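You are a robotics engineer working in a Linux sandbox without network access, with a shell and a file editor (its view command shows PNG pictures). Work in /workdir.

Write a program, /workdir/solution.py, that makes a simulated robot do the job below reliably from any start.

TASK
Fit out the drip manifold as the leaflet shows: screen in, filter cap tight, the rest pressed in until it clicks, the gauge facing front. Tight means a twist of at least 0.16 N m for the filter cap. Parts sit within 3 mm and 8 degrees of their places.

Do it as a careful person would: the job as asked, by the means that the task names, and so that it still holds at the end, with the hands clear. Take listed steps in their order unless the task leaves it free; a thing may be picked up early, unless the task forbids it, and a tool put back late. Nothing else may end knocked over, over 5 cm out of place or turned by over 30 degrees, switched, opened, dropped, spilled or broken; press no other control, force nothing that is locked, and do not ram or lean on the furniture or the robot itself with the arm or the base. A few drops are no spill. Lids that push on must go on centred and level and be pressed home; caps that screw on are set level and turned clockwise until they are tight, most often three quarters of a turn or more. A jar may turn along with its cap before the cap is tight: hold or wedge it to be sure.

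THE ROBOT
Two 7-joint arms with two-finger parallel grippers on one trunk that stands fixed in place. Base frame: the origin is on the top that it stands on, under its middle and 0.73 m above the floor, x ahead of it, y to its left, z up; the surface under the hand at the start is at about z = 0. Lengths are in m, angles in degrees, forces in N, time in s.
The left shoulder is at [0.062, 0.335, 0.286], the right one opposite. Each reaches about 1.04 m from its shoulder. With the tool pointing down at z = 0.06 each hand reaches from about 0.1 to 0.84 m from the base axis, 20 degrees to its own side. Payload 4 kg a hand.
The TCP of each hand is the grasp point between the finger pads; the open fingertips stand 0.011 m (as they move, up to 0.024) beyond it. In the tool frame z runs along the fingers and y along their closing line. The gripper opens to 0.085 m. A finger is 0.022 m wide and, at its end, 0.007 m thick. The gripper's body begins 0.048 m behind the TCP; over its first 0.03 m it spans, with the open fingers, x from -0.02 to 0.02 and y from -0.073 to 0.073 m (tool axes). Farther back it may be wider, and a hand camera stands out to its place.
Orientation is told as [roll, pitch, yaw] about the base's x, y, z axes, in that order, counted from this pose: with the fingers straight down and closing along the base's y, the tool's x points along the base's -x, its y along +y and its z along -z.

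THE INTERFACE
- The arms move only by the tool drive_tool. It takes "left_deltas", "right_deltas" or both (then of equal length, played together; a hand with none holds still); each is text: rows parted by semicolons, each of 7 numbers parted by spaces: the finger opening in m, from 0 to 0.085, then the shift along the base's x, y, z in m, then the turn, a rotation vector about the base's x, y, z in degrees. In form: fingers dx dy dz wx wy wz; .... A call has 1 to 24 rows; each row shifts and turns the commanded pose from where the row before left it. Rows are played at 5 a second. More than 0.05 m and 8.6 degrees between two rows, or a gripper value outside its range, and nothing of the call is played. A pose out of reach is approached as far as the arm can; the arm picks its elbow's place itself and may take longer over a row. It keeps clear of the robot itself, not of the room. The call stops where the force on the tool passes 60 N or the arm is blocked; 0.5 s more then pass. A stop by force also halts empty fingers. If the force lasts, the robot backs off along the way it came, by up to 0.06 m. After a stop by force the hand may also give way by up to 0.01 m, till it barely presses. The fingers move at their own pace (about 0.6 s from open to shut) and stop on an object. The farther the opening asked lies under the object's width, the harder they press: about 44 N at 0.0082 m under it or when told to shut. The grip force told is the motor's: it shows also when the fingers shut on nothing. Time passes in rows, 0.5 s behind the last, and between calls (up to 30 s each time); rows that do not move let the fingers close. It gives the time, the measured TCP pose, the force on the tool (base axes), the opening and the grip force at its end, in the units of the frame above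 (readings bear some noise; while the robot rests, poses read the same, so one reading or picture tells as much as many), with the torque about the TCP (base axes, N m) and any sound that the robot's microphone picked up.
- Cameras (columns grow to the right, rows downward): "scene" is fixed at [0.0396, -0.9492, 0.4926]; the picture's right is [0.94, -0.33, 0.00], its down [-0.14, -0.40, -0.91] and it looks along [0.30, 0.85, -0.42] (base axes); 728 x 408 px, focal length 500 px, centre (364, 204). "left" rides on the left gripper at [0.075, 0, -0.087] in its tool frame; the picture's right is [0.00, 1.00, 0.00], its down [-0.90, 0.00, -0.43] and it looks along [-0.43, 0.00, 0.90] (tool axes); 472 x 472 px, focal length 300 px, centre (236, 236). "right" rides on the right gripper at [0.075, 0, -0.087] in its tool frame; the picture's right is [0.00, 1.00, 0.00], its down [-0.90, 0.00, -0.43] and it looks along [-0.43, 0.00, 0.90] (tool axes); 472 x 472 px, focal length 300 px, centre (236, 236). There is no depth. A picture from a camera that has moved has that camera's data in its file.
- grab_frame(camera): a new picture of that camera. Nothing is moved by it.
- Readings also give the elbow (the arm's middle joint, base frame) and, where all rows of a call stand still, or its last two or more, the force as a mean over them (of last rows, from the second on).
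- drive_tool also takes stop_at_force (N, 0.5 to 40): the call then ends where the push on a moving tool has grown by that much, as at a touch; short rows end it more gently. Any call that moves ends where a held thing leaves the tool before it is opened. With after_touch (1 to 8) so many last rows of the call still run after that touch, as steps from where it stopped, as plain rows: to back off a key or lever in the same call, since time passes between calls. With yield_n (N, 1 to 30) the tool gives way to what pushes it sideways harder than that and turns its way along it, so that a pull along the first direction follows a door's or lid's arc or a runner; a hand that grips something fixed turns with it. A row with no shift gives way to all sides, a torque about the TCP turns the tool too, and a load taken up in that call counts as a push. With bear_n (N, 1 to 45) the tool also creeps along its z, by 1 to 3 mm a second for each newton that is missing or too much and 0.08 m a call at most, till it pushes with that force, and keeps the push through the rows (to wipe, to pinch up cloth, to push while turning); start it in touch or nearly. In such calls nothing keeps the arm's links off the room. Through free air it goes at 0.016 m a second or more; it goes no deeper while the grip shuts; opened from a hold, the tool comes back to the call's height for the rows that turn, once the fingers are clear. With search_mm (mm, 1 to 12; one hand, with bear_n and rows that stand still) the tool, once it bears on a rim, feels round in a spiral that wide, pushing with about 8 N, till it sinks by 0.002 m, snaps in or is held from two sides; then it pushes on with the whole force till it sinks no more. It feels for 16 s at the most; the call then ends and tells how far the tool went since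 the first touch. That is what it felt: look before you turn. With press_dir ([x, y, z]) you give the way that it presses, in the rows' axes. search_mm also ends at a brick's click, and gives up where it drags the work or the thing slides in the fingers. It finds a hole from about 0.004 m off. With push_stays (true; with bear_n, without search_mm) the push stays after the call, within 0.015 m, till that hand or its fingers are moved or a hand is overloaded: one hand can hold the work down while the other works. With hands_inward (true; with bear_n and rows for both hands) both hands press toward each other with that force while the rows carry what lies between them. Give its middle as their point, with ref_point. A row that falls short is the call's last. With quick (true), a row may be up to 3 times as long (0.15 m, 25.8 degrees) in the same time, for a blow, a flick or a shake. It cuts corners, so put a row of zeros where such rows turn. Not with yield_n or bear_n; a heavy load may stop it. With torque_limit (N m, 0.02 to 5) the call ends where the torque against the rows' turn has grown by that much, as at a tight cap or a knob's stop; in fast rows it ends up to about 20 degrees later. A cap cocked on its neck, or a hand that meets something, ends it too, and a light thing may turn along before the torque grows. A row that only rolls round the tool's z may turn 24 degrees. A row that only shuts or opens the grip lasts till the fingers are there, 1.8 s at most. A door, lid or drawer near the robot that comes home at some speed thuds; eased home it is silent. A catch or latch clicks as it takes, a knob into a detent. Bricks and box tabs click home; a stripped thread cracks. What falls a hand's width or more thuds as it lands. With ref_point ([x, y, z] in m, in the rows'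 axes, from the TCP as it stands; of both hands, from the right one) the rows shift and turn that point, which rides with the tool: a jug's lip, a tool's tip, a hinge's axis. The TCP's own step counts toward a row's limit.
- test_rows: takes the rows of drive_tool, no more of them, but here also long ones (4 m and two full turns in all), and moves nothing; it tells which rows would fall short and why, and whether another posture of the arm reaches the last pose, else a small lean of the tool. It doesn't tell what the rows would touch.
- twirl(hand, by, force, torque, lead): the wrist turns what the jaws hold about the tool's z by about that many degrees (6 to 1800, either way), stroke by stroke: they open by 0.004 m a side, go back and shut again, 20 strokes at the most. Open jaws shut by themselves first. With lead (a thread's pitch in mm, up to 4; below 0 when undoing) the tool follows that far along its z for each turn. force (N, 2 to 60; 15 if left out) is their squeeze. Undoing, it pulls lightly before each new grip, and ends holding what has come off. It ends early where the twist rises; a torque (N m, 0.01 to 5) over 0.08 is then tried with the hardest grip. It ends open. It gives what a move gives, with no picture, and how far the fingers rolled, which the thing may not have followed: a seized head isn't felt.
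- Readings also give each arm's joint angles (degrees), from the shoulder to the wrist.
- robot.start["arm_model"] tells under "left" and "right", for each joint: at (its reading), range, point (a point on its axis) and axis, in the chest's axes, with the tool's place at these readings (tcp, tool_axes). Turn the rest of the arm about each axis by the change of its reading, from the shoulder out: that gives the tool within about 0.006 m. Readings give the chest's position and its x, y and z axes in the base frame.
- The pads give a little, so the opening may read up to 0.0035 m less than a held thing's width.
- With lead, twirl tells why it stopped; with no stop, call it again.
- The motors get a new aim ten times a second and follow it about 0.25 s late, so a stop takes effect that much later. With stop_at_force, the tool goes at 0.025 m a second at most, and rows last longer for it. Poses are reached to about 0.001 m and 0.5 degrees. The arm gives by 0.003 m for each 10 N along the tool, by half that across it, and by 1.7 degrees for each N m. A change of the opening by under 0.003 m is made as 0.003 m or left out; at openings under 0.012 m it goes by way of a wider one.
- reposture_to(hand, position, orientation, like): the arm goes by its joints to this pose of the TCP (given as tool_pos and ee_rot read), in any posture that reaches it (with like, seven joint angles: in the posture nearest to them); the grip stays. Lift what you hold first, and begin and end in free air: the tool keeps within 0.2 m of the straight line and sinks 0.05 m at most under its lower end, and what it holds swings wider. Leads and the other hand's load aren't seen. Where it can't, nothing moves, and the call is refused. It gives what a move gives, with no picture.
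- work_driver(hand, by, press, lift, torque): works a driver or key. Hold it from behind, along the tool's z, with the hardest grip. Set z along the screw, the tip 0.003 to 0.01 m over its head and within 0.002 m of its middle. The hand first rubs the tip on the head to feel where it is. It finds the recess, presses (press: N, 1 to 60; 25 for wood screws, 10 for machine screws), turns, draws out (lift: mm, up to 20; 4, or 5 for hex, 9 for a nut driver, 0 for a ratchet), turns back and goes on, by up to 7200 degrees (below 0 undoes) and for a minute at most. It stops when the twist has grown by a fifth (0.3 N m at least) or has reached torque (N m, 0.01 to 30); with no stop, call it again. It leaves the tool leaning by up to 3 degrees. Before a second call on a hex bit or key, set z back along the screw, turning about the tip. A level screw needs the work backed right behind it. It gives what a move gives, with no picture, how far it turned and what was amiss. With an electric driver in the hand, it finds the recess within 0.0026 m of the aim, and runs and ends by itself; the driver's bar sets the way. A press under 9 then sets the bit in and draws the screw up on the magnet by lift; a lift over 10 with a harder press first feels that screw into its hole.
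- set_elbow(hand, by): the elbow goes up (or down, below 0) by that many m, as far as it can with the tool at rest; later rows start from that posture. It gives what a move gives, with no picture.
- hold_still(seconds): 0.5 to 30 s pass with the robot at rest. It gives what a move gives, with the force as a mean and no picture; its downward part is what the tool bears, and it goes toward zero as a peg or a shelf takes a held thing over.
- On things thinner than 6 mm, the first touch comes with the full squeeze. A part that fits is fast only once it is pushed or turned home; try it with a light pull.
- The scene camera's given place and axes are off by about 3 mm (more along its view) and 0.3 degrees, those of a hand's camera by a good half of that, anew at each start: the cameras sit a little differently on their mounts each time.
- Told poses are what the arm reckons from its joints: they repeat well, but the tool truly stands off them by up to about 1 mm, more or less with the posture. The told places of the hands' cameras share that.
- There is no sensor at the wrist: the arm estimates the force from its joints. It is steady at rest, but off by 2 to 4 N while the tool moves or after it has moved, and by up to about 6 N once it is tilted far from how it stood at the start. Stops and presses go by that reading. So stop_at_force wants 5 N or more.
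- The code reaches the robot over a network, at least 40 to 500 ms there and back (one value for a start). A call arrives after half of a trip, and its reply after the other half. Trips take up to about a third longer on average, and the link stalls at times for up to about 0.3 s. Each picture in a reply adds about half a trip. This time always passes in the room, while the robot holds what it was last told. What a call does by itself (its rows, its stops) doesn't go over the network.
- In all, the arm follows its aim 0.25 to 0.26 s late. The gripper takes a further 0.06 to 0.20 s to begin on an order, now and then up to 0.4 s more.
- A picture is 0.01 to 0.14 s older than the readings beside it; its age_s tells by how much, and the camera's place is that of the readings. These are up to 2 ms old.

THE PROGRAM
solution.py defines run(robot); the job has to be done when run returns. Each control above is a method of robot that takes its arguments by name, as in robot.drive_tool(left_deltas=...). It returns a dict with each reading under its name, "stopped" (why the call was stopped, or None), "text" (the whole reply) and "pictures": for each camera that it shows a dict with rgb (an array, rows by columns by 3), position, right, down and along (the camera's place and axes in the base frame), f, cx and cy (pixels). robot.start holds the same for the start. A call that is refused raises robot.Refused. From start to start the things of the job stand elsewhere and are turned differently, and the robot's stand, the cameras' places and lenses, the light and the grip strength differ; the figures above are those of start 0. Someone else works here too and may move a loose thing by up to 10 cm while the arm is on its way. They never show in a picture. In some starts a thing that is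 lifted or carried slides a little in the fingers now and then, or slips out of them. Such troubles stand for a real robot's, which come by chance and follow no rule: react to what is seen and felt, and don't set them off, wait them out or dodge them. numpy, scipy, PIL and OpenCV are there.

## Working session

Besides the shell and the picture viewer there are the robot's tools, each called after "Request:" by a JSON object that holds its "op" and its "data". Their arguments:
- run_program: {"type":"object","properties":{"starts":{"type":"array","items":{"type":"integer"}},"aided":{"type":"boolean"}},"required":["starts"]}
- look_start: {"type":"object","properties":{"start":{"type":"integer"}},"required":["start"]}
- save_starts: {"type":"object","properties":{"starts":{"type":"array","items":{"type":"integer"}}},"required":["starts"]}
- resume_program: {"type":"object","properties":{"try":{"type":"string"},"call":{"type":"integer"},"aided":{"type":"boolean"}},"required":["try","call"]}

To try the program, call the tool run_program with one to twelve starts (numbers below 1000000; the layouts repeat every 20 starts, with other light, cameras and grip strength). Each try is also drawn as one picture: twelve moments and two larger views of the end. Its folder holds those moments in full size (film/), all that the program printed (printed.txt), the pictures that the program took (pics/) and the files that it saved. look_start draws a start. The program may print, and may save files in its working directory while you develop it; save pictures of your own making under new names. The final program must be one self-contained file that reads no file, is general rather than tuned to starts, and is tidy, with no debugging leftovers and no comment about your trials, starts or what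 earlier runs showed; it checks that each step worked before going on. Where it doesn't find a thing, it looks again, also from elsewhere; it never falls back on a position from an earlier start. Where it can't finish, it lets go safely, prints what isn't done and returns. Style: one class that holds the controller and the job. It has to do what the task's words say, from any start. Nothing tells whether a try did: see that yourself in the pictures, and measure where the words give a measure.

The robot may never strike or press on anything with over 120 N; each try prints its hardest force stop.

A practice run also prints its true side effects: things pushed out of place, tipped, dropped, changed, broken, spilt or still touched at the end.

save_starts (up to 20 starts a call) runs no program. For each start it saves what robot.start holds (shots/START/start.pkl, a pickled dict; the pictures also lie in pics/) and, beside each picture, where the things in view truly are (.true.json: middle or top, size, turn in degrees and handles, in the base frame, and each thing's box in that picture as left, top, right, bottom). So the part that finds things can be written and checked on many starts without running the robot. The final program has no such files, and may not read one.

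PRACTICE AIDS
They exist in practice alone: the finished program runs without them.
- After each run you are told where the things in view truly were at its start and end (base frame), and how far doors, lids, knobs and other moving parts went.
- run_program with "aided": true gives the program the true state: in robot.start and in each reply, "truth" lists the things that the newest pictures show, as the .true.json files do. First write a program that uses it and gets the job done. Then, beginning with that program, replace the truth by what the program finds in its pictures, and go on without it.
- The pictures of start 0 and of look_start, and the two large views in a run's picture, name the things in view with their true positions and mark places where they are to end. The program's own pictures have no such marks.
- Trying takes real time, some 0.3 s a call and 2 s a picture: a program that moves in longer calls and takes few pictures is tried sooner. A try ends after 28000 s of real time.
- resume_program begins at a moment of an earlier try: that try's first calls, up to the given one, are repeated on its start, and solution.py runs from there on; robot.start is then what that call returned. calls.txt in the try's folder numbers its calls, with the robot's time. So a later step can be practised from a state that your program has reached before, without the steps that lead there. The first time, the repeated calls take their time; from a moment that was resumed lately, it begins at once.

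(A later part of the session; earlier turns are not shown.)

```bash
cd /workdir; cat dev/src/e_plan.py; sed -n 1,330p dev/src/f_job.py
```

```text
# ---------------------------------------------------------------- planning

MAP_CORNER, MAP_SIZE = np.array([[-400, -1000], [1300, 2000]])

# For fingers, links and body: the least gap sideways, an ample one, and the least gap below.
GAPS = (1, 5, .8), (4, 10, 3), (7, 22, 5)
PLAY = 5


def relief(solids):
    """Maps of the heights above which each portion of the gripper is clear of some solids, just and amply."""
    heights = np.zeros(MAP_SIZE, 'f4')
    for s in sorted(solids, key=lambda s: s.points[:, 2].max()):
        hull = cv2.convexHull(((s.points[:, :2] - MAP_CORNER)[:, ::-1] * 8).round().astype('i4'))
        cv2.fillConvexPoly(heights, hull, float(s.points[:, 2].max()), shift=3)

    def widened(by):
        shape = cv2.MORPH_ELLIPSE if by < 8 else cv2.MORPH_RECT
        return cv2.dilate(heights, cv2.getStructuringElement(shape, (2 * by + 1,) * 2))

    return [(widened(least) + below, widened(ample) + below) for least, ample, below in GAPS]


def headroom(heights, points, poses):
    """How far some points that ride with each pose stay above a height map."""
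    spots = carry(poses.astype('f4'), points.astype('f4'))
    cells = np.clip((spots[..., :2] - MAP_CORNER + .5).astype('i4'), 0, MAP_SIZE - 1)
    return (spots[..., 2] - heights[cells[..., 0], cells[..., 1]]).min(-1)


@lru_cache(maxsize=None)
def gripper_skin(width, play=0):
    """Points on the fingers, links and body of a gripper that shuts to a width from some more."""
    (pads, _, _), (fingers, links, body) = gripper(width), gripper(min(width + play, OPEN))
    return skin(pads[:2] + fingers, 3), skin(links, 7), skin(body, 15)


def crowding(maps, clouds, poses):
    """0 for tool poses that are amply clear, more for tight ones, infinite for those that touch."""
    cost = np.zeros(len(poses))
    for (least, ample), cloud in zip(maps, clouds):
        for chunk in np.array_split(np.flatnonzero(cost < np.inf), len(poses) // 300 + 1):
            touches, tight = (headroom(heights, cloud, poses[chunk]) < 0 for heights in (least, ample))
            cost[chunk] += np.where(touches, np.inf, .8 * tight)
    return cost


@lru_cache(maxsize=None)
def grasps(name):
    """The tool's poses in a part's frame by which it may be held, with their widths, uses and costs.

    The hand leans so that a part picked up lying can be put down upright. The pads sit off centre where they lean,
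    so that their lower corner stays above the ground.
    """
    kind, found = KINDS[name], []
    leans = [(angle, 5.5 * np.sin(np.radians(2 * angle))) for angle in (0, 15, 25, 32, 38, 45, 52)]
    leans += [(0, 6), (15, 6.5)]
    leans += [(-angle, -offset) for angle, offset in leans[1:]]
    for axis, z, reach, use in kind.holds:
        along = kind.points @ axis
        point = z * UP + axis * ((along.max() + along.min()) / 2 - z * axis[2])
        across = [way for way in np.vstack([np.eye(3), -np.eye(3)])
                  if abs(way @ axis) < .01 and (way[0] >= 0 or not kind.round)]
        for down, (angle, offset), side in product(across, leans, (1, -1)):
            forward, sine = about(axis, angle) @ down, np.sin(np.radians(angle))
            depth = (reach - 11 * abs(sine) + offset * sine) / (forward @ down)
            if depth > 2.9:
                tcp = point + offset * np.cross(axis, forward) + (depth - fingertip(np.ptp(along))) * forward
                pose = frame(np.c_[np.cross(side * axis, forward), side * axis, forward], tcp)
                fits = use == 'fit' or use == 'screw' and angle == offset == 0
                skew = 1 + abs(axis[2] * np.hypot(*axis[:2])) * 4 if use == 'free' else 0
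                cost = skew + abs(offset) / 20 + .3 * (use == 'shift')
                found.append((pose, round(np.ptp(along)), fits, use == 'free', cost))
    return Bag(**dict(zip(('poses', 'widths', 'fits', 'skew', 'costs'), map(np.array, zip(*found)))))


def alike(kind, pose):
    """The poses that can't be told from this one and may serve for a grasp."""
    return pose[None] if kind.round and abs(pose[2, 2]) < .9 else pose @ kind.spins


def ways_to_put_down(kind, pose):
    """The (turn, height of the middle) with which a part may be put down anew; upside down only if it is so."""
    return [(levelled(kind, frame(about(UP, yaw) @ rest))[:3, :3], height)
            for rest, height in kind.rests + kind.topples if rest[2, 2] > -.9 or pose[2, 2] < -.9
            for yaw in ([0.] if kind.round and abs(rest[2, 2]) > .9 else np.arange(0, 360, 30.))]


def ways_out(thing, solids, headings):
    """The straight shifts by which a part can be pushed without being wedged against some solids."""
    lengths = np.arange(0, 345, 5)
    shifts = lengths[:, None, None] * (about(UP, headings) @ X)
    spots = thing.pose[:3, 3] + shifts
    room = np.min([(spots @ s.planes[:, :3].T + s.planes[:, 3]).max(-1) for s in solids], axis=0)
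    clear = np.minimum.accumulate(room) > np.minimum(room[0], 10) - 2
    return shifts[clear & np.isin(lengths, (20, 35, 60, 100, 160, 220, 280, 340))[:, None]]


def pushes(thing, way):
    """Poses of the shut gripper with its tips behind a part; how far each has to go to touch it, and its drawback."""
    choices = product(range(0, 360, 90), (-45, -25, 0, 25, 45), range(-16, 17, 4), range(-6, 13, 3), (10, 15, 25))
    yaw, lean, aside, rise, back = np.transpose(list(choices))
    rotations = about(UP, yaw + np.degrees(np.arctan2(way[1], way[0]))) @ about(Y, lean) @ DOWN
    extent = (KINDS[thing.name].points @ thing.pose[:3, :3].T @ -way).max()
    tips = np.c_[aside, rise, -extent - back] @ np.array([np.cross(UP, way), UP, way])
    poses, pads = frame(rotations, tips - rotations[..., 2] * fingertip(SHUT)), gripper_skin(SHUT)[0]
    spots = carry(poses, pads[pads[:, 2] > 12][::3])
    miss = np.linalg.norm(np.cross(spots, way), axis=-1)
    slack, miss = -np.where(miss < 7.5, spots @ way, -np.inf).max(1) - 7, miss.min(1)
    some = miss < 6.5
    return shifted(poses[some], thing.pose[:3, 3]), slack[some], (miss[some] / 3) ** 2 + abs(aside[some]) / 10


def seat_pose(name, place):
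    return frame(position=(*place, KINDS[name].seat))


def with_ends(path):
    """Raises a height profile so that it climbs once and comes down once."""
    path = cv2.dilate(path[None], np.ones((1, 9), 'u1'))[0]
    return np.minimum(np.maximum.accumulate(path), np.maximum.accumulate(path[::-1])[::-1])


def line(start, end, count=40):
    share = np.linspace(0, 1, count)[:, None]
    return frame(turn(share * turn_vector(end[:3, :3] @ start[:3, :3].T)) @ start[:3, :3],
                 start[:3, 3] + share * (end[:3, 3] - start[:3, 3]))


def rows_along(path, step):
    """The shifts and turns that follow a path of poses in rows of at most a step's length."""
    def steps(poses):
        return np.diff(poses[:, :3, 3], axis=0), turn_vector(poses[1:, :3, :3] @ np.swapaxes(poses[:-1, :3, :3], 1, 2))

    shifts, turns = steps(path)
    lengths = np.maximum(np.linalg.norm(shifts, axis=1) / step, np.linalg.norm(turns, axis=1) / 8)
    progress = np.r_[0, np.cumsum(lengths + 1e-9)]
    at = np.interp(np.linspace(0, progress[-1], int(progress[-1]) + 2), progress, np.arange(len(path)))
    index = at.astype(int).clip(0, len(path) - 2)
    share = (at - index)[:, None]
    poses = frame(turn(turns[index] * share) @ path[index, :3, :3], path[index, :3, 3] + shifts[index] * share)
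    shifts, turns = steps(poses)
    return np.c_[shifts / 1000, turns]


# ---------------------------------------------------------------- the controller and the job

class ManifoldFitter:
    """A step that goes wrong raises RuntimeError: the hand puts down what it holds, and the step is tried anew.

    A part that can't be found or got at raises LookupError: its step is put off.
    """

    PATIENCE = 3000  # seconds after which no new attempt is begun

    def __init__(self, robot):
        self.robot, self.state = robot, dict(robot.start)
        self.opening = {hand: min(self.width(hand), OPEN) for hand in SIDE}
        self.gains, self.lens = {}, {hand: np.zeros(6) for hand in SIDE}
        self.board = self.leaflet = self.manifold = self.hand = self.held = None
        self.loose, self.fitted, self.failed, self.fruitless, self.stiff = [], [], [], [], set()
        self.unseen = np.zeros((0, 3))
        self.clicked = self.manifold_lost = self.left_at_seat = self.last_round = False

    # ---- readings and plain moves

    def call(self, control, **arguments):
        reply = getattr(self.robot, control)(**arguments)
        self.state.update(reply)
        self.clicked |= 'heard: snap' in reply['text'] or 'heard: click' in reply['text']
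        return reply

    def tool(self, hand=None):
        hand = hand or self.hand
        rotation = Rotation.from_euler('xyz', self.state[hand + '_ee_rot'], degrees=True).as_matrix() @ DOWN
        return frame(rotation, np.multiply(self.state[hand + '_tool_pos'], 1000))

    def width(self, hand=None):
        return self.state[(hand or self.hand) + '_width'] * 1000

    def grip(self):
        return self.state[self.hand + '_grip_force']

    def in_time(self):
        return self.state['t'] < self.PATIENCE

    def posture(self):
        """The joint angles that the present pose has with the elbow up."""
        both = postures(self.hand, self.tool())
        wrist = np.multiply(self.state[self.hand + '_joint angles'][4:], (SIDE[self.hand], 1, SIDE[self.hand]))
        both[:, 3:] = wrist + (both[:, 3:] - wrist + 180) % 360 - 180
        return both[np.argmin(abs(both[:, 3:] - wrist) @ (1, 3, 1))]

    def play(self, rows, **options):
        """Plays rows of shifts and turns. Tells why the hand was stopped, if it was."""
        lines = [' '.join(f'{x:.5f}' for x in (self.opening[self.hand] / 1000, *row)) for row in rows]
        for first in range(0, len(lines), 24):
            deltas = '; '.join(lines[first:first + 24])
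            stopped = self.call('drive_tool', **{self.hand + '_deltas': deltas}, **options)['stopped']
            if stopped:
                break
        if self.held and self.grip() < 4:
            name, self.held = self.held.name, None
            self.lose_track(self.tool()[:3, 3])
            raise RuntimeError(f'the {name} slipped out of the fingers')
        return stopped

    def move(self, target, step=30, **options):
        return self.play(rows_along(line(self.tool(), target), step), **options)

    def lift(self, height, step=30):
        self.move(shifted(self.tool(), height * UP), step)

    def lower(self, target, force=7):
        """Moves gently to a pose, or as far as a touch."""
        return self.move(target, 2.5, stop_at_force=force)

    def fingers(self, opening):
        self.opening[self.hand] = float(np.clip(opening, 0, OPEN))
        self.play(np.zeros((1, 6)))

    # ---- the room, and ways through it

    def assembly(self):
        return MANIFOLD + [s for name, place in self.fitted for s in placed(KINDS[name].solids, seat_pose(name, place))]

    def fixtures(self):
        return placed(self.assembly() + BRACKETS, self.manifold)

    def supports(self):
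        return placed(BOARD[:4], self.board) + placed(MANIFOLD[:1], self.manifold)

    def no_parts(self):
        """The solids that might be taken for loose parts."""
        return self.fixtures()[1:] + placed(PICTURES, self.leaflet)

    def obstacles(self, without=None):
        if self.manifold is None:
            return TRUNK + UNEXPLORED
        things = [s for thing in self.loose if thing is not without
                  for s in placed(KINDS[thing.name].solids, thing.pose)]
        return TRUNK + placed(BOARD + BENCH, self.board) + placed(SLOPE, self.leaflet) + self.fixtures() + things

    def margin(self, points):
        """How far some points lie inside the mat's edge."""
        return (MAT - abs(points[..., :2] - self.board[:2, 3])).min(-1)

    def on_table(self, points, inset):
        spots = points[..., :2] - self.board[:2, 3]
        return np.minimum(spots - TABLE[0], TABLE[1] - spots).min(-1) > inset

    def parking(self, hand):
        """Where a hand waits while the other works."""
        if hand == 'right':
            return frame(about(UP, -80) @ DOWN, (140, -720, 220))
        return frame(DOWN, (420, 370 if self.board is None else self.board[1, 3] + 440, 250))

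    def elbow_room(self, hand, joints=None):
        """How far an elbow keeps from the window: now, or at some joint angles."""
        limit = 465 if self.board is None else self.board[1, 3] + 535
        if joints is None:
            return limit - self.state[hand + '_elbow'][1] * 1000
        return limit - SHOULDER[hand][1] - SIDE[hand] * UPPER_ARM * np.sin(np.radians(joints[..., :2])).prod(-1)

    def effort(self, hand, poses):
        """How hard it is for a hand to reach some tool poses and keep its arm clear; more where it failed before."""
        joints = postures(hand, poses)
        near = distance_to_arm(OTHER[hand], self.parking(OTHER[hand]), poses) < 200
        again = sum(np.linalg.norm((poses - failed)[:, :2] * (30, 30, 30, 1), axis=(1, 2)) < 10
                    for failed in self.failed)
        return np.where(near | (self.elbow_room(hand, joints[0]) < 45), np.inf, strain(joints).min(0) + 3 * again)

    def bulk(self):
        """Points on the hand and on what it holds, in the tool frame."""
        points = [cloud[::4] for cloud in gripper_skin(5 * round(self.width() / 5))]
        if self.held:
            points.append(carry(np.linalg.inv(self.held.grasp), KINDS[self.held.name].points))
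        return np.vstack(points)

    def back_away(self, heights):
        """Moves the hand the shortest way out from beside something tall, if that is where it stands."""
        shifts = np.multiply.outer((0, 20, 50, 90, 140), about(UP, np.arange(0, 360, 45.)) @ X).reshape(-1, 3)
        shift = shifts[np.argmax(headroom(heights, self.bulk(), shifted(self.tool(), shifts)) > -250)]
        if shift.any():
            self.lift(max(160 - self.tool()[2, 3], 0))
            self.move(shifted(self.tool(), shift))

    def route(self, knots, target, heights):
        """A path through some postures to a pose, raised clear of everything, or None."""
        joints = np.vstack([np.linspace(a, b, int(abs(b - a).max()) + 2) for a, b in zip(knots, knots[1:])])
        path = arm_at(self.hand, joints)[1]
        rise = with_ends(path[:, 2, 3] + np.maximum(15 - headroom(heights, self.bulk(), path), 0)) - path[:, 2, 3]
        path = shifted(path, np.outer(rise, UP))
        arm, apart = postures(self.hand, path)[0], distance_to_arm(OTHER[self.hand], self.tool(OTHER[self.hand]), path)
        room = self.elbow_room(self.hand, arm)
        if (rise.max() < 300 and (arm[:, 1:3] > np.minimum((4, 15), knots[0][1:3] - 1)).all()
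                and apart.min() > min(170, apart[0] - 10, apart[-1] - 10) and room.min() > min(35, room[0] - 5)):
            return np.vstack([line(self.tool(), path[0]), path, line(path[-1], target)])

    def follow(self, path):
        """Plays a path, in short pieces while the elbow is near the window: the arm may swing it out on its own."""
        rows, stopped = rows_along(path, 28 if self.held else 45), None
        while len(rows) and not stopped:
            count = int(np.clip(self.elbow_room(self.hand) / 20, 3, 24))
            rows, stopped = rows[count:], self.play(rows[:count])
            if self.elbow_room(self.hand) < min(80, self.elbow_room(self.hand, self.posture()) - 25):
                self.call('set_elbow', hand=self.hand, by=.3)
        return stopped

    def travel(self, target):
        """Goes to a pose over whatever is or may be in the way, and comes straight down to it."""
        least, ample = relief(self.obstacles())[-1]
        self.back_away(least)
        here, both = self.posture(), postures(self.hand, target)
        there = both[np.argmin(np.minimum(strain(both), 9) + abs(both - here).max(1) / 300)]
        azimuth, *_, spin = (here + there) / 2
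        detours = [np.r_[share * azimuth, 25, 115, 0, 40, spin] for share in (1, 0)]
        detours += [np.r_[there[0], here[1:]], np.r_[here[0], there[1:]]]
        ways = [[here, there]] + [[here, detour, there] for detour in detours]
        paths = (self.route(knots, target, heights) for heights in (ample.clip(TALLEST_PART), ample, least)
                 for knots in ways)
        path = next((path for path in paths if path is not None), None)
        trouble = 'there is no clear way' if path is None else self.follow(path)
        if not trouble and not close(self.tool(), target, 1.5, 1) and close(self.tool(), target, 25, 15):
            trouble = self.move(target)
        if trouble or not close(self.tool(), target, 3, 2):
            self.failed.append(target)
            raise RuntimeError(f'the {self.hand} hand did not arrive: {trouble or "it fell short"}')

    def straighten(self):
        """Brings the elbow back over the arm, where the planning expects it; by the joints if the arm is tangled."""
        def astray():
            return np.linalg.norm(arm_at(hand, self.posture())[0] - np.multiply(self.state[hand + '_elbow'], 1000))

        hand = self.hand
        if self.state[hand + '_joint angles'][1] >= 0 and astray() > 60:
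            self.call('set_elbow', hand=hand, by=.3)
        joints = self.state[hand + '_joint angles']
        if joints[1] < 0 or astray() > 200 or max(abs(joints[4]), abs(joints[6])) > 165:
            place = SHOULDER[hand] * (0, 1, 0) + (450, 0, 300)
            azimuth, shoulder, elbow, roll, bend, spin = postures(hand, frame(DOWN, place))[0].clip(-140, 140)
            self.lift(max(220 - self.tool()[2, 3], 0))
            try:
                self.call('reposture_to', hand=hand, position=list(place / 1000), orientation=[0, 0, 0],
                          like=[-azimuth, shoulder, 0, elbow, SIDE[hand] * roll, bend, SIDE[hand] * spin])
            except self.robot.Refused:
                self.call('set_elbow', hand=hand, by=.3)

    def park(self):
        self.straighten()
        self.travel(self.easiest(frame(about(UP, np.arange(0, 360, 30.)) @ DOWN, self.parking(self.hand)[:3, 3])))

    def use(self, hand):
        """Makes a hand the working one, with the other out of its way."""
        if hand != self.hand:
            self.hand = OTHER[hand]
            self.park()
            self.hand = hand
        self.straighten()

    def easiest(self, poses, costs=0):
        """Of some tool poses, the one that is easy on the arm and quickly reached."""
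        joints = postures(self.hand, poses)
        costs = costs + (strain(joints) + abs(joints - self.posture()).max(-1) / 120).min(0)
        if costs.min() == np.inf:
            raise RuntimeError('a place is out of reach')
        return poses[costs.argmin()]

    # ---- looking

    def picture(self):
        hand = self.hand
        shot = self.call('grab_frame', camera=hand)['pictures'][hand]
        view = adjusted(Bag(hand=hand, image=shot['rgb'].astype('f4'), eye=np.multiply(shot['position'], 1000),
                            axes=Rotation.from_matrix([shot['right'], shot['down'], shot['along']]).as_matrix(),
                            focal=shot['f'], centre=np.array([shot['cx'], shot['cy']]) - .5), self.lens[hand])
        fingers, links, body = gripper(min(self.width(), OPEN))
        own = paint(fingers + links + body[:1], self.tool(), view) > 0
        if self.gains.get(hand) is None:
            self.gains[hand] = white_balance(view.image, ~grown(~own, 4))
        view.image *= 1 if self.gains[hand] is None else self.gains[hand]
        view.tones = tone_maps(view.image)
        view.free = np.pad(~grown(own, 4 if self.held else 6)[4:-4, 4:-4], 4).astype('f4')
        return view

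    def look(self, point, distance, offsets=(0,), yaws=range(0, 360, 15), rather=None):
        """Pictures of a point from about a distance, with the camera shifted sideways by each offset.

        They are taken by the working hand; or, if a hand is preferred, by the other only where that sees much better.
        """
        yaw, lean, extra = np.array(list(product(yaws, (-30, -15, 0, 12, 25, 40), (0, 40, 90))), float).T
        rotations = about(UP, yaw) @ about(Y, lean) @ DOWN
        eyes = point - (distance + extra)[:, None] * (rotations @ GAZE)
        poses, maps = frame(rotations, eyes - rotations @ LENS), relief(self.obstacles())
        drawback = abs(lean - 12) / 30 + 2 * (lean < -20) + extra / 50
        drawback += sum(1.5 * (np.linalg.norm(eyes - eye, axis=1) < 110) for eye in self.fruitless)
        asides = [poses @ frame(position=offset * Y) for offset in offsets]
        drawback += sum(4 * crowding(maps, gripper_skin(OPEN), shifted(aside, -10 * UP)) for aside in asides)
        costs = {hand: drawback + sum(self.effort(hand, aside) for aside in asides) for hand in SIDE}
        if rather:
            self.use(min(SIDE, key=lambda hand: costs[hand].min() + 2 * (hand != rather)))
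        pose, views = self.easiest(poses, costs[self.hand]), []
        self.opening[self.hand] = OPEN
        spots = [pose @ frame(position=offset * Y) for offset in offsets]
        for spot in sorted(spots, key=lambda spot: gap(spot, self.tool())[0]):
            self.travel(spot)
            views.append(self.picture())
        return views

    def find_manifold(self, views):
        _, guess = find_plate(views, 'metal', (200, 65), 15, np.arange(-90, 90, 4.), self.board[0, 3] + 175)
        tries = [fit(self.assembly(), guess @ frame(about(UP, yaw)), views, (10, 10, 1, .5, 1, 4), (10, 7, 5, 3),
                     lens_spread=1, step=4) for yaw in (0, 180)]
        pose, support, _ = max(tries, key=lambda one: np.nansum(one[1]))
        if not (support > .55).any():
            raise RuntimeError('the manifold is not seen')
        self.manifold = pose

    def find_leaflet(self, views):
        """Finds the sheet's foot, and along it the stretch where the paper's margin outshines the table."""
        foot = fit(SHEET, shifted(self.board, 195 * X), views, (5, .1, .1, .1, .1, .7), (9, 6, 3, 2), step=4)[0]
        along, paper = np.arange(-320, 321, 2), 0
        for view in views:
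            margin, table = (project(view, carry(foot, np.outer(along, Y) + spot)) for spot in ((3, 0, 5), (-4, 0, 0)))
            contrast = (1, -1.25) @ sample(view.image[..., 2], np.array([margin, table]))
            paper += np.clip(contrast / 15, -1, 1) * in_sight(view, margin) * in_sight(view, table)
        middle = max(range(-90, 91, 2), key=lambda y: paper[abs(along - y) < 210].sum())
        self.leaflet = fit(SHEET, shifted(foot, middle * Y), views, (2, 3, .1, .1, .1, .5), (5, 3, 2), step=4)[0]

    def calibrate(self, views):
        """Finds how the working hand's camera sits on its mount, from views of the manifold."""
        along = self.manifold[:3, 0]
        yaw = np.degrees(np.arctan2(along[1], along[0]))
        for x, yaws in ((100, (yaw + 90, yaw - 90)), (-70, (yaw, yaw + 180))):
            point = self.manifold[:3, 3] + x * along + 50 * UP
            views = views + self.look(point, 240, yaws=np.add.outer(yaws, (-30, 0, 30)).ravel())
        self.manifold, _, lens = fit(self.assembly(), self.manifold, views, (5, 5, 1, .3, 1, 2), (7, 5, 3, 2, 2),
                                     self.manifold[:3, :3], lens_spread=1, step=3)
        self.lens[self.hand] += lens[self.hand]
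        return [adjusted(view, lens[self.hand]) for view in views]

    def explore(self):
        """Finds the board and the manifold, and the parts round them."""
        self.use('right')
        views = []
        for x, y in ((350, -400), (350, -170), (350, 50), (280, -280), (420, -60)):
            views += self.look(np.array([x, y, MAT_TOP]), 365, yaws=(90, -90))
            if len(views) < 3:
                continue
            _, guess = find_plate(views, 'mat', (170, 430), MAT_TOP, [0.])
            self.board, support, _ = fit(BOARD, guess, views, (8, 8, .1, .02, .02, 1), (8, 5, 3, 2),
                                         lens_spread=1, step=4)
            if np.nanmean(support) > .4:
                break
        else:
            raise RuntimeError('the board is not seen')
        self.find_leaflet(views)
        self.find_manifold(views)
        self.loose = []
        self.lose_track(self.board[:3, 3])
        self.note(self.calibrate(views)[:-2])
        self.use('left')
        views = [self.look(self.board[:3, 3] + (-30, y, MAT_TOP), 340, yaws=(90, -90))[0] for y in (350, 180)]
        self.note(self.calibrate(views)[:-2])
        self.manifold_lost = False
        self.search(KINDS)
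        return True

    def lose_track(self, point):
        """Counts the whole table as unseen, to be searched outward from a point."""
        cells = carry(self.board, np.array(list(product(*map(range, TABLE[0] + 10, TABLE[1], (25, 25)), [20]))))
        cells = cells[headroom(relief(self.obstacles())[0][0], np.zeros((1, 3)), frame(position=cells)) > -10]
        self.unseen = cells[np.argsort(np.linalg.norm(cells - point, axis=1) + 250 * (self.margin(cells) < -45))]
```

```bash
cd /workdir; sed -n 330,853p dev/src/f_job.py | head -270
```

```text
        self.unseen = cells[np.argsort(np.linalg.norm(cells - point, axis=1) + 250 * (self.margin(cells) < -45))]

    def note(self, views, middle=None):
        """Brings the board and the list of loose parts up to date from some views: all over them, or round a point."""
        def missing(thing):
            tones = [likeness(KINDS[thing.name].solids, thing.pose, view)[0] for view in views
                     if shows_well(view, thing.pose[None, :3, 3], known + TRUNK)]
            return np.isfinite(tones).any() and np.nanmax(tones) < 0

        def within(points):
            near = [np.linalg.norm((points - centre)[..., :2], axis=-1) < radius for centre, radius in areas]
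            return self.on_table(points, 0) & np.any(near, axis=0)

        board, support, _ = fit(BOARD, self.board, views, (1.5, 1.5, .05, .01, .01, .1), (4, 2, 2),
                                step=3, hidden_by=self.fixtures())
        if (support > .6).any():
            self.board = board
        known = self.no_parts()
        gone = [thing for thing in self.loose if missing(thing)]
        areas = [(UP, np.inf) if middle is None else (middle, 170)] + [(thing.pose[:3, 3], 110) for thing in gone]
        found = find_parts(views, filter(self.needed, KINDS), self.loose, known, self.supports(), within)
        kept = [thing for thing in self.loose if not missing(thing)]
        found = [new for new in found if new.name != 'stopper' or not any(
            thing.name != 'stopper' and gap(thing.pose, new.pose)[0] < np.ptp(KINDS[thing.name].points[:, 0]) * .7
            for thing in kept + found)]
        self.loose = [thing for thing in kept if all(gap(thing.pose, new.pose)[0] > 15 for new in found)] + found
        for thing in gone:
            if self.lacks(thing.name):
                self.lose_track(thing.pose[:3, 3])
        for view in views:
            self.unseen = self.unseen[~(within(self.unseen) & shows_well(view, self.unseen, known + TRUNK))]
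        return found

    def needed(self, name):
        return sum(seat[0] == name for seat in SEATS if seat not in self.fitted)

    def about_table(self, name):
        return [thing for thing in self.loose if thing.name == name]

    def lacks(self, name):
        return len(self.about_table(name)) < self.needed(name)

    def search(self, names):
        """Looks over what is unseen of the table, till no part of some kinds is missing."""
        while len(self.unseen) and self.in_time() and any(map(self.lacks, names)):
            distance = np.linalg.norm(self.unseen - self.unseen[0], axis=1)
            aim, self.unseen = self.unseen[distance < 130].mean(0), self.unseen[distance > 45]
            with suppress(RuntimeError):
                self.note(self.look(aim, 280, rather=self.hand))

    def forget(self, thing):
        self.loose = [other for other in self.loose if other is not thing]

    def look_closely(self, thing, place):
        """Finds a known part anew from close by, with the hand that is to take it. Gives None if it has gone."""
        point, plan = thing.pose[:3, 3], self.plan(thing, place, quick=True)
        try:
            both = self.look(point, 215, (-55, 55), rather=plan.hand if plan.cost < np.inf else self.hand)
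            for views in (both, both[1:]):
                found = [new for new in self.note(views, point)
                         if new.name == thing.name and gap(new.pose, thing.pose)[0] < 120]
                if found:
                    return min(found, key=lambda new: gap(new.pose, thing.pose)[0]), views
            self.fruitless.append((both[0].eye + both[1].eye) / 2)
            return self.lose_track(point)
        finally:
            self.forget(thing)

    def locate(self, name, place):
        """A loose part of a kind, just seen from close by, and the views of it. One near the mat's edge goes first."""
        def drawback(thing):
            return self.plan(thing, place, quick=True).cost + np.clip(self.margin(thing.pose[:3, 3]), 0, 30) / 10

        for _ in range(6):
            self.search([name])
            if not self.about_table(name):
                self.lose_track(self.board[:3, 3])
                self.search([name])
            if not self.about_table(name):
                break
            sighting = self.look_closely(min(self.about_table(name), key=drawback), place)
            if sighting:
                return sighting
        raise LookupError(f'no loose {name} is seen')

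    def sight_manifold(self, view):
        """The manifold's pose as it appears from where the hand is now."""
        tries = [fit(self.assembly(), self.manifold, [view], (3, 3, .4, .1, .1, .6), reaches,
                     wobble=0, step=3, all_ways=True)
                 for reaches in ((3, 2, 2, 2), (5, 3, 2, 2), (9, 6, 3, 2, 2))]
        pose, support, _ = max(tries, key=lambda one: one[1][0])
        if not support[0] > .32 or not close(pose, self.manifold, 6, 3):
            self.manifold_lost = True
            raise RuntimeError('the manifold is not where it was')
        return pose

    # ---- choosing grasps

    def grasp_costs(self, name, placements, chosen, maps):
        """For each hand, placement and chosen grasp (True for all): the cost of the best tool pose, and that pose."""
        kind, all_grasps = KINDS[name], grasps(name)
        variants = [alike(kind, placement) for placement in placements]
        owner = np.repeat(np.arange(len(placements)), [len(some) for some in variants])
        poses = np.vstack(variants)[:, None] @ all_grasps.poses
        variant, grasp = np.nonzero(chosen & (poses[..., 2, 2] < -.56) & (abs(poses[..., 2, 1]) < .38))
        poses = poses[variant, grasp]
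        costs = np.full((2, len(placements), len(all_grasps.poses)), np.inf)
        best = np.zeros(costs.shape + (4, 4))
        if len(poses):
            efforts = np.mean([[self.effort(hand, shifted(poses, z * UP)) for hand in SIDE] for z in (0, 60)], axis=0)
            efforts += 1.5 * (1 + poses[:, 2, 2]) + 6 * abs(poses[:, 2, 1])
            for width in np.unique(all_grasps.widths[grasp]):
                some = (all_grasps.widths[grasp] == width) & (efforts.min(0) < np.inf)
                efforts[:, some] += crowding(maps, gripper_skin(width, PLAY), poses[some])
            for h, effort in enumerate(efforts):
                order = np.argsort(-effort)
                costs[h, owner[variant[order]], grasp[order]] = effort[order]
                best[h, owner[variant[order]], grasp[order]] = poses[order]
        return costs, best

    def free_placements(self, kind, near, rests, maps):
        """Ways to put a part down on clear patches of the mat, near a point or between the arms, with drawbacks."""
        taken = cv2.distanceTransform((abs(maps[0][0] - MAT_TOP - GAPS[0][2]) < .5).astype('u1'), cv2.DIST_L2, 5)
        spots = self.board[:2, 3] + list(product(range(-140, 141, 20), range(-400, 401, 20)))
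        room = taken[tuple((spots - MAP_CORNER).astype(int).T)] - np.linalg.norm(kind.points, axis=1).max()
        from_shoulder = np.min([np.linalg.norm(spots - at[:2], axis=1) for at in SHOULDER.values()], axis=0)
        distance = np.linalg.norm(spots - near[:2], axis=1)
        merit = np.minimum(room, 55) + np.minimum(from_shoulder, 330) / 5 - distance / 10
        chosen = []
        for count, ranking in ((4, -merit), (6, abs(spots[:, 1]) / 2 - merit)):
            for i in np.argsort(ranking):
                if room[i] > 15 and len(chosen) < count and all(np.hypot(*spots[i] - spots[j]) > 70 for j in chosen):
                    chosen.append(i)
        return (np.repeat(merit[chosen[0]] - merit[chosen], len(rests)) / 40,
                np.array([frame(rest, (*spots[i], MAT_TOP + height)) for i in chosen for rest, height in rests]))

    def round_seat(self, place, without=None):
        """The obstacles round a place on the manifold, without what the part is to be fitted to."""
        spot = carry(self.manifold, np.array([(*place, PORT_TOP)]))[0]
        return [s for s in self.obstacles(without) if np.linalg.norm((s.points.mean(0) - spot)[:2]) > 3]

    def plan(self, thing, place, quick=False, aside=False):
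        """The hand and grasp to take a part with, and the tool's pose at its seat or at a spot for a new grasp."""
        name, options = thing.name, grasps(thing.name)
        maps, seat = relief(self.obstacles(thing)), self.manifold @ seat_pose(name, place)
        pick, pick_poses = self.grasp_costs(name, [thing.pose], True, maps)
        pick = pick + options.costs + [[[.7 * (hand != self.hand)]] for hand in SIDE]
        final, final_poses = self.grasp_costs(name, [seat], options.fits, relief(self.round_seat(place, thing)))
        total, targets, seats = pick + final + (np.inf if aside else 0), final_poses, True
        if quick and total.min() > 4:
            total = pick + 4
        elif total.min() > 4 and pick.min() < np.inf:
            rests = ways_to_put_down(KINDS[name], thing.pose)
            drawback, placements = self.free_placements(KINDS[name], thing.pose[:3, 3], rests, maps)
            chosen = (pick < pick.min() + 3).any((0, 1)) | ~options.skew
            there, there_poses = self.grasp_costs(name, placements, chosen, maps)
            take = there + options.costs + [[[.5 * (hand != pick.min((1, 2)).argmin())]] for hand in (0, 1)]
            topples = (placements[:, 2, 2] > .9) & bool(KINDS[name].topples)
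            take[:, topples] = np.inf
            onward = drawback + 1 + np.where(topples, 8, (take + final).min((0, 2)))
            for _ in range(3):
                by_next_spot = take + (there + onward[:, None]).min(1, keepdims=True)
                onward = np.minimum(onward, drawback + 1 + by_next_spot.min((0, 2)))
            tipped = np.array([abs(placement[2, :3] @ thing.pose[2, :3]) < .7 for placement in placements])
            detour = pick + there + onward[:, None] + np.where(tipped[:, None] & options.skew, np.inf, 0)
            if detour.min() < total.min():
                total, targets, seats = detour, there_poses, False
        h, p, g = np.unravel_index(total.argmin(), total.shape)
        return Bag(hand=list(SIDE)[h], cost=total[h, p, g], pick=pick_poses[h, 0, g], target=targets[h, p, g],
                   seats=seats, grasp=options.poses[g], width=options.widths[g], skew=options.skew[g])

    def plan_shove(self, thing):
        """The hand and the tool's first and last pose for pushing a part to where it is easier to grasp, or None.

        A part that is pushed off the mat may roll far, so that is left to the last round.
        """
        options, middle, cloud = grasps(thing.name), thing.pose[:3, 3], gripper_skin(SHUT + 2)
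        maps, with_part, supports = relief(self.obstacles(thing)), relief(self.obstacles()), self.supports()
        lengthwise = np.degrees(np.arctan2(*self.manifold[1::-1, 0]))
        shifts = ways_out(thing, self.obstacles(thing), np.r_[np.arange(0., 360, 22.5), lengthwise, lengthwise + 180])
        shifts = np.vstack([np.zeros(3), shifts[self.on_table(middle + shifts, 30)]])
        ease = options.costs + self.grasp_costs(thing.name, shifted(thing.pose, shifts), True, maps)[0]
        levels = np.array([min(grounds(supports, point, 8)) for point in middle + shifts])
        ease = ease.min((0, 2)).clip(0, 15) + np.linalg.norm(shifts, axis=1) / 100 + 4 * (levels < levels[0])
        ease[(levels == 0) & (levels[0] > 0)] += 4 if self.last_round else np.inf
        weighed, best = {}, (ease[0] + 3, None)
        for i in np.argsort(ease[1:]) + 1:
            if ease[i] < best[0]:
                way = unit(shifts[i]).round(4)
                if tuple(way) not in weighed:
                    starts, slack, drawback = pushes(thing, way)
                    weighed[tuple(way)] = starts, slack, drawback + crowding(with_part, cloud, starts)
                starts, slack, drawback = weighed[tuple(way)]
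                for hand in SIDE:
                    costs = drawback + self.effort(hand, starts) + self.effort(hand, shifted(starts, shifts[i]))
                    for j in [j for j in np.argsort(costs)[:20] if costs[j] < np.inf]:
                        path = shifted(starts[j], np.linspace(0, shifts[i] + slack[j] * way, 15))
                        cost = ease[i] + (costs[j] + crowding(maps, cloud, path).max() + (hand != self.hand)) / 3
                        if cost < best[0]:
                            best = cost, Bag(hand=hand, start=path[0], end=path[-1], shift=shifts[i])
        return best[1]

    # ---- handling

    def ample_opening(self, width, pose, solids, plays=(13, 10, 7)):
        """The widest opening, a little over a part's width, that there is room for."""
        maps = relief(solids)
        plays = [play for play in plays if crowding(maps, gripper_skin(width, play + 2), pose[None])[0] < np.inf]
        return min(width + max(plays, default=PLAY), OPEN)

    def approach(self, thing, views, place, aside):
        """Brings the open fingers over a part and looks once more. Gives the plan, with its pick brought up to date."""
        kind = KINDS[thing.name]
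        for _ in range(3):
            plan, before = self.plan(thing, place, aside=aside), thing.pose
            if plan.cost == np.inf:
                raise LookupError(f'the {thing.name} cannot be grasped where it is')
            self.use(plan.hand)
            self.opening[self.hand] = self.ample_opening(plan.width, plan.pick, self.obstacles(thing))
            self.travel(shifted(plan.pick, 42 * UP))
            views = views + [self.picture()]
            thing.pose, support = settle(kind, before, views, self.supports())
            if support[-1] < .35:
                self.failed.append(plan.pick)
                thing.pose = before
                break
            swing = (np.degrees(np.cross(before[:3, 2], thing.pose[:3, 2])) if kind.round
                     else turn_vector(thing.pose[:3, :3] @ before[:3, :3].T))
            shift = thing.pose[:3, 3] - before[:3, 3]
            if np.linalg.norm(swing) < 6 and np.linalg.norm(shift) < 3:
                moved = frame(turn(swing * UP), before[:3, 3] + shift * (1, 1, 0))
                plan.pick = moved @ shifted(plan.pick, -before[:3, 3])
                return plan
        if kind.barbed:
            self.catch(thing)
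        raise RuntimeError(f'the {thing.name} was no longer where it had been seen')

    def catch(self, thing):
        """Watches a small part that has moved. If it keeps creeping, grips ahead of it, to be laid aside."""
        options, solids, track = grasps(thing.name), self.obstacles(thing), []
        maps, others = relief(solids), [other for other in self.loose if other is not thing]
        for _ in range(7):
            view, now = self.picture(), self.state['t']
            found = [new for new in find_parts([view], [thing.name], [thing], self.no_parts(), self.supports(),
                                               lambda point: np.linalg.norm(point - thing.pose[:3, 3]) < 130)
                     if all(gap(new.pose, other.pose)[0] > 15 for other in others)]
            if not found:
                return
            thing.pose = min(found, key=lambda new: gap(new.pose, thing.pose)[0]).pose
            track.append(np.r_[now, thing.pose[:2, 3], 0])
            step = track[-1] - track[-2:][0]
            if len(track) == 2 and np.linalg.norm(step[1:]) < 3:
                return
            ahead = shifted(thing.pose, (step[1:] / max(step[0], 1) * 4).clip(-20, 20))
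            own = list(SIDE).index(self.hand)
            costs, poses = (both[own, 0] for both in self.grasp_costs(thing.name, [ahead], True, maps))
            if costs.min() == np.inf:
                continue
            swing = 3 - (poses[:, :3, :3] * self.tool()[:3, :3]).sum((1, 2))
            pick = poses[np.argmin(costs + options.costs / 5 + 10 * swing)]
            if len(track) > 2 and close(self.tool(), shifted(pick, 36 * UP), 18, 18):
                if self.move(pick, 5, stop_at_force=9) and not close(self.tool(), pick, 2, 2):
                    return
                self.fingers(4)
                if self.grip() > 4:
                    self.forget(thing)
                    self.held = Bag(name=thing.name, grasp=np.linalg.inv(ahead) @ pick, found=ahead)
                return
            self.opening[self.hand] = self.ample_opening(30, pick, solids, (30, 20, 10))
            self.travel(shifted(pick, 36 * UP))
```

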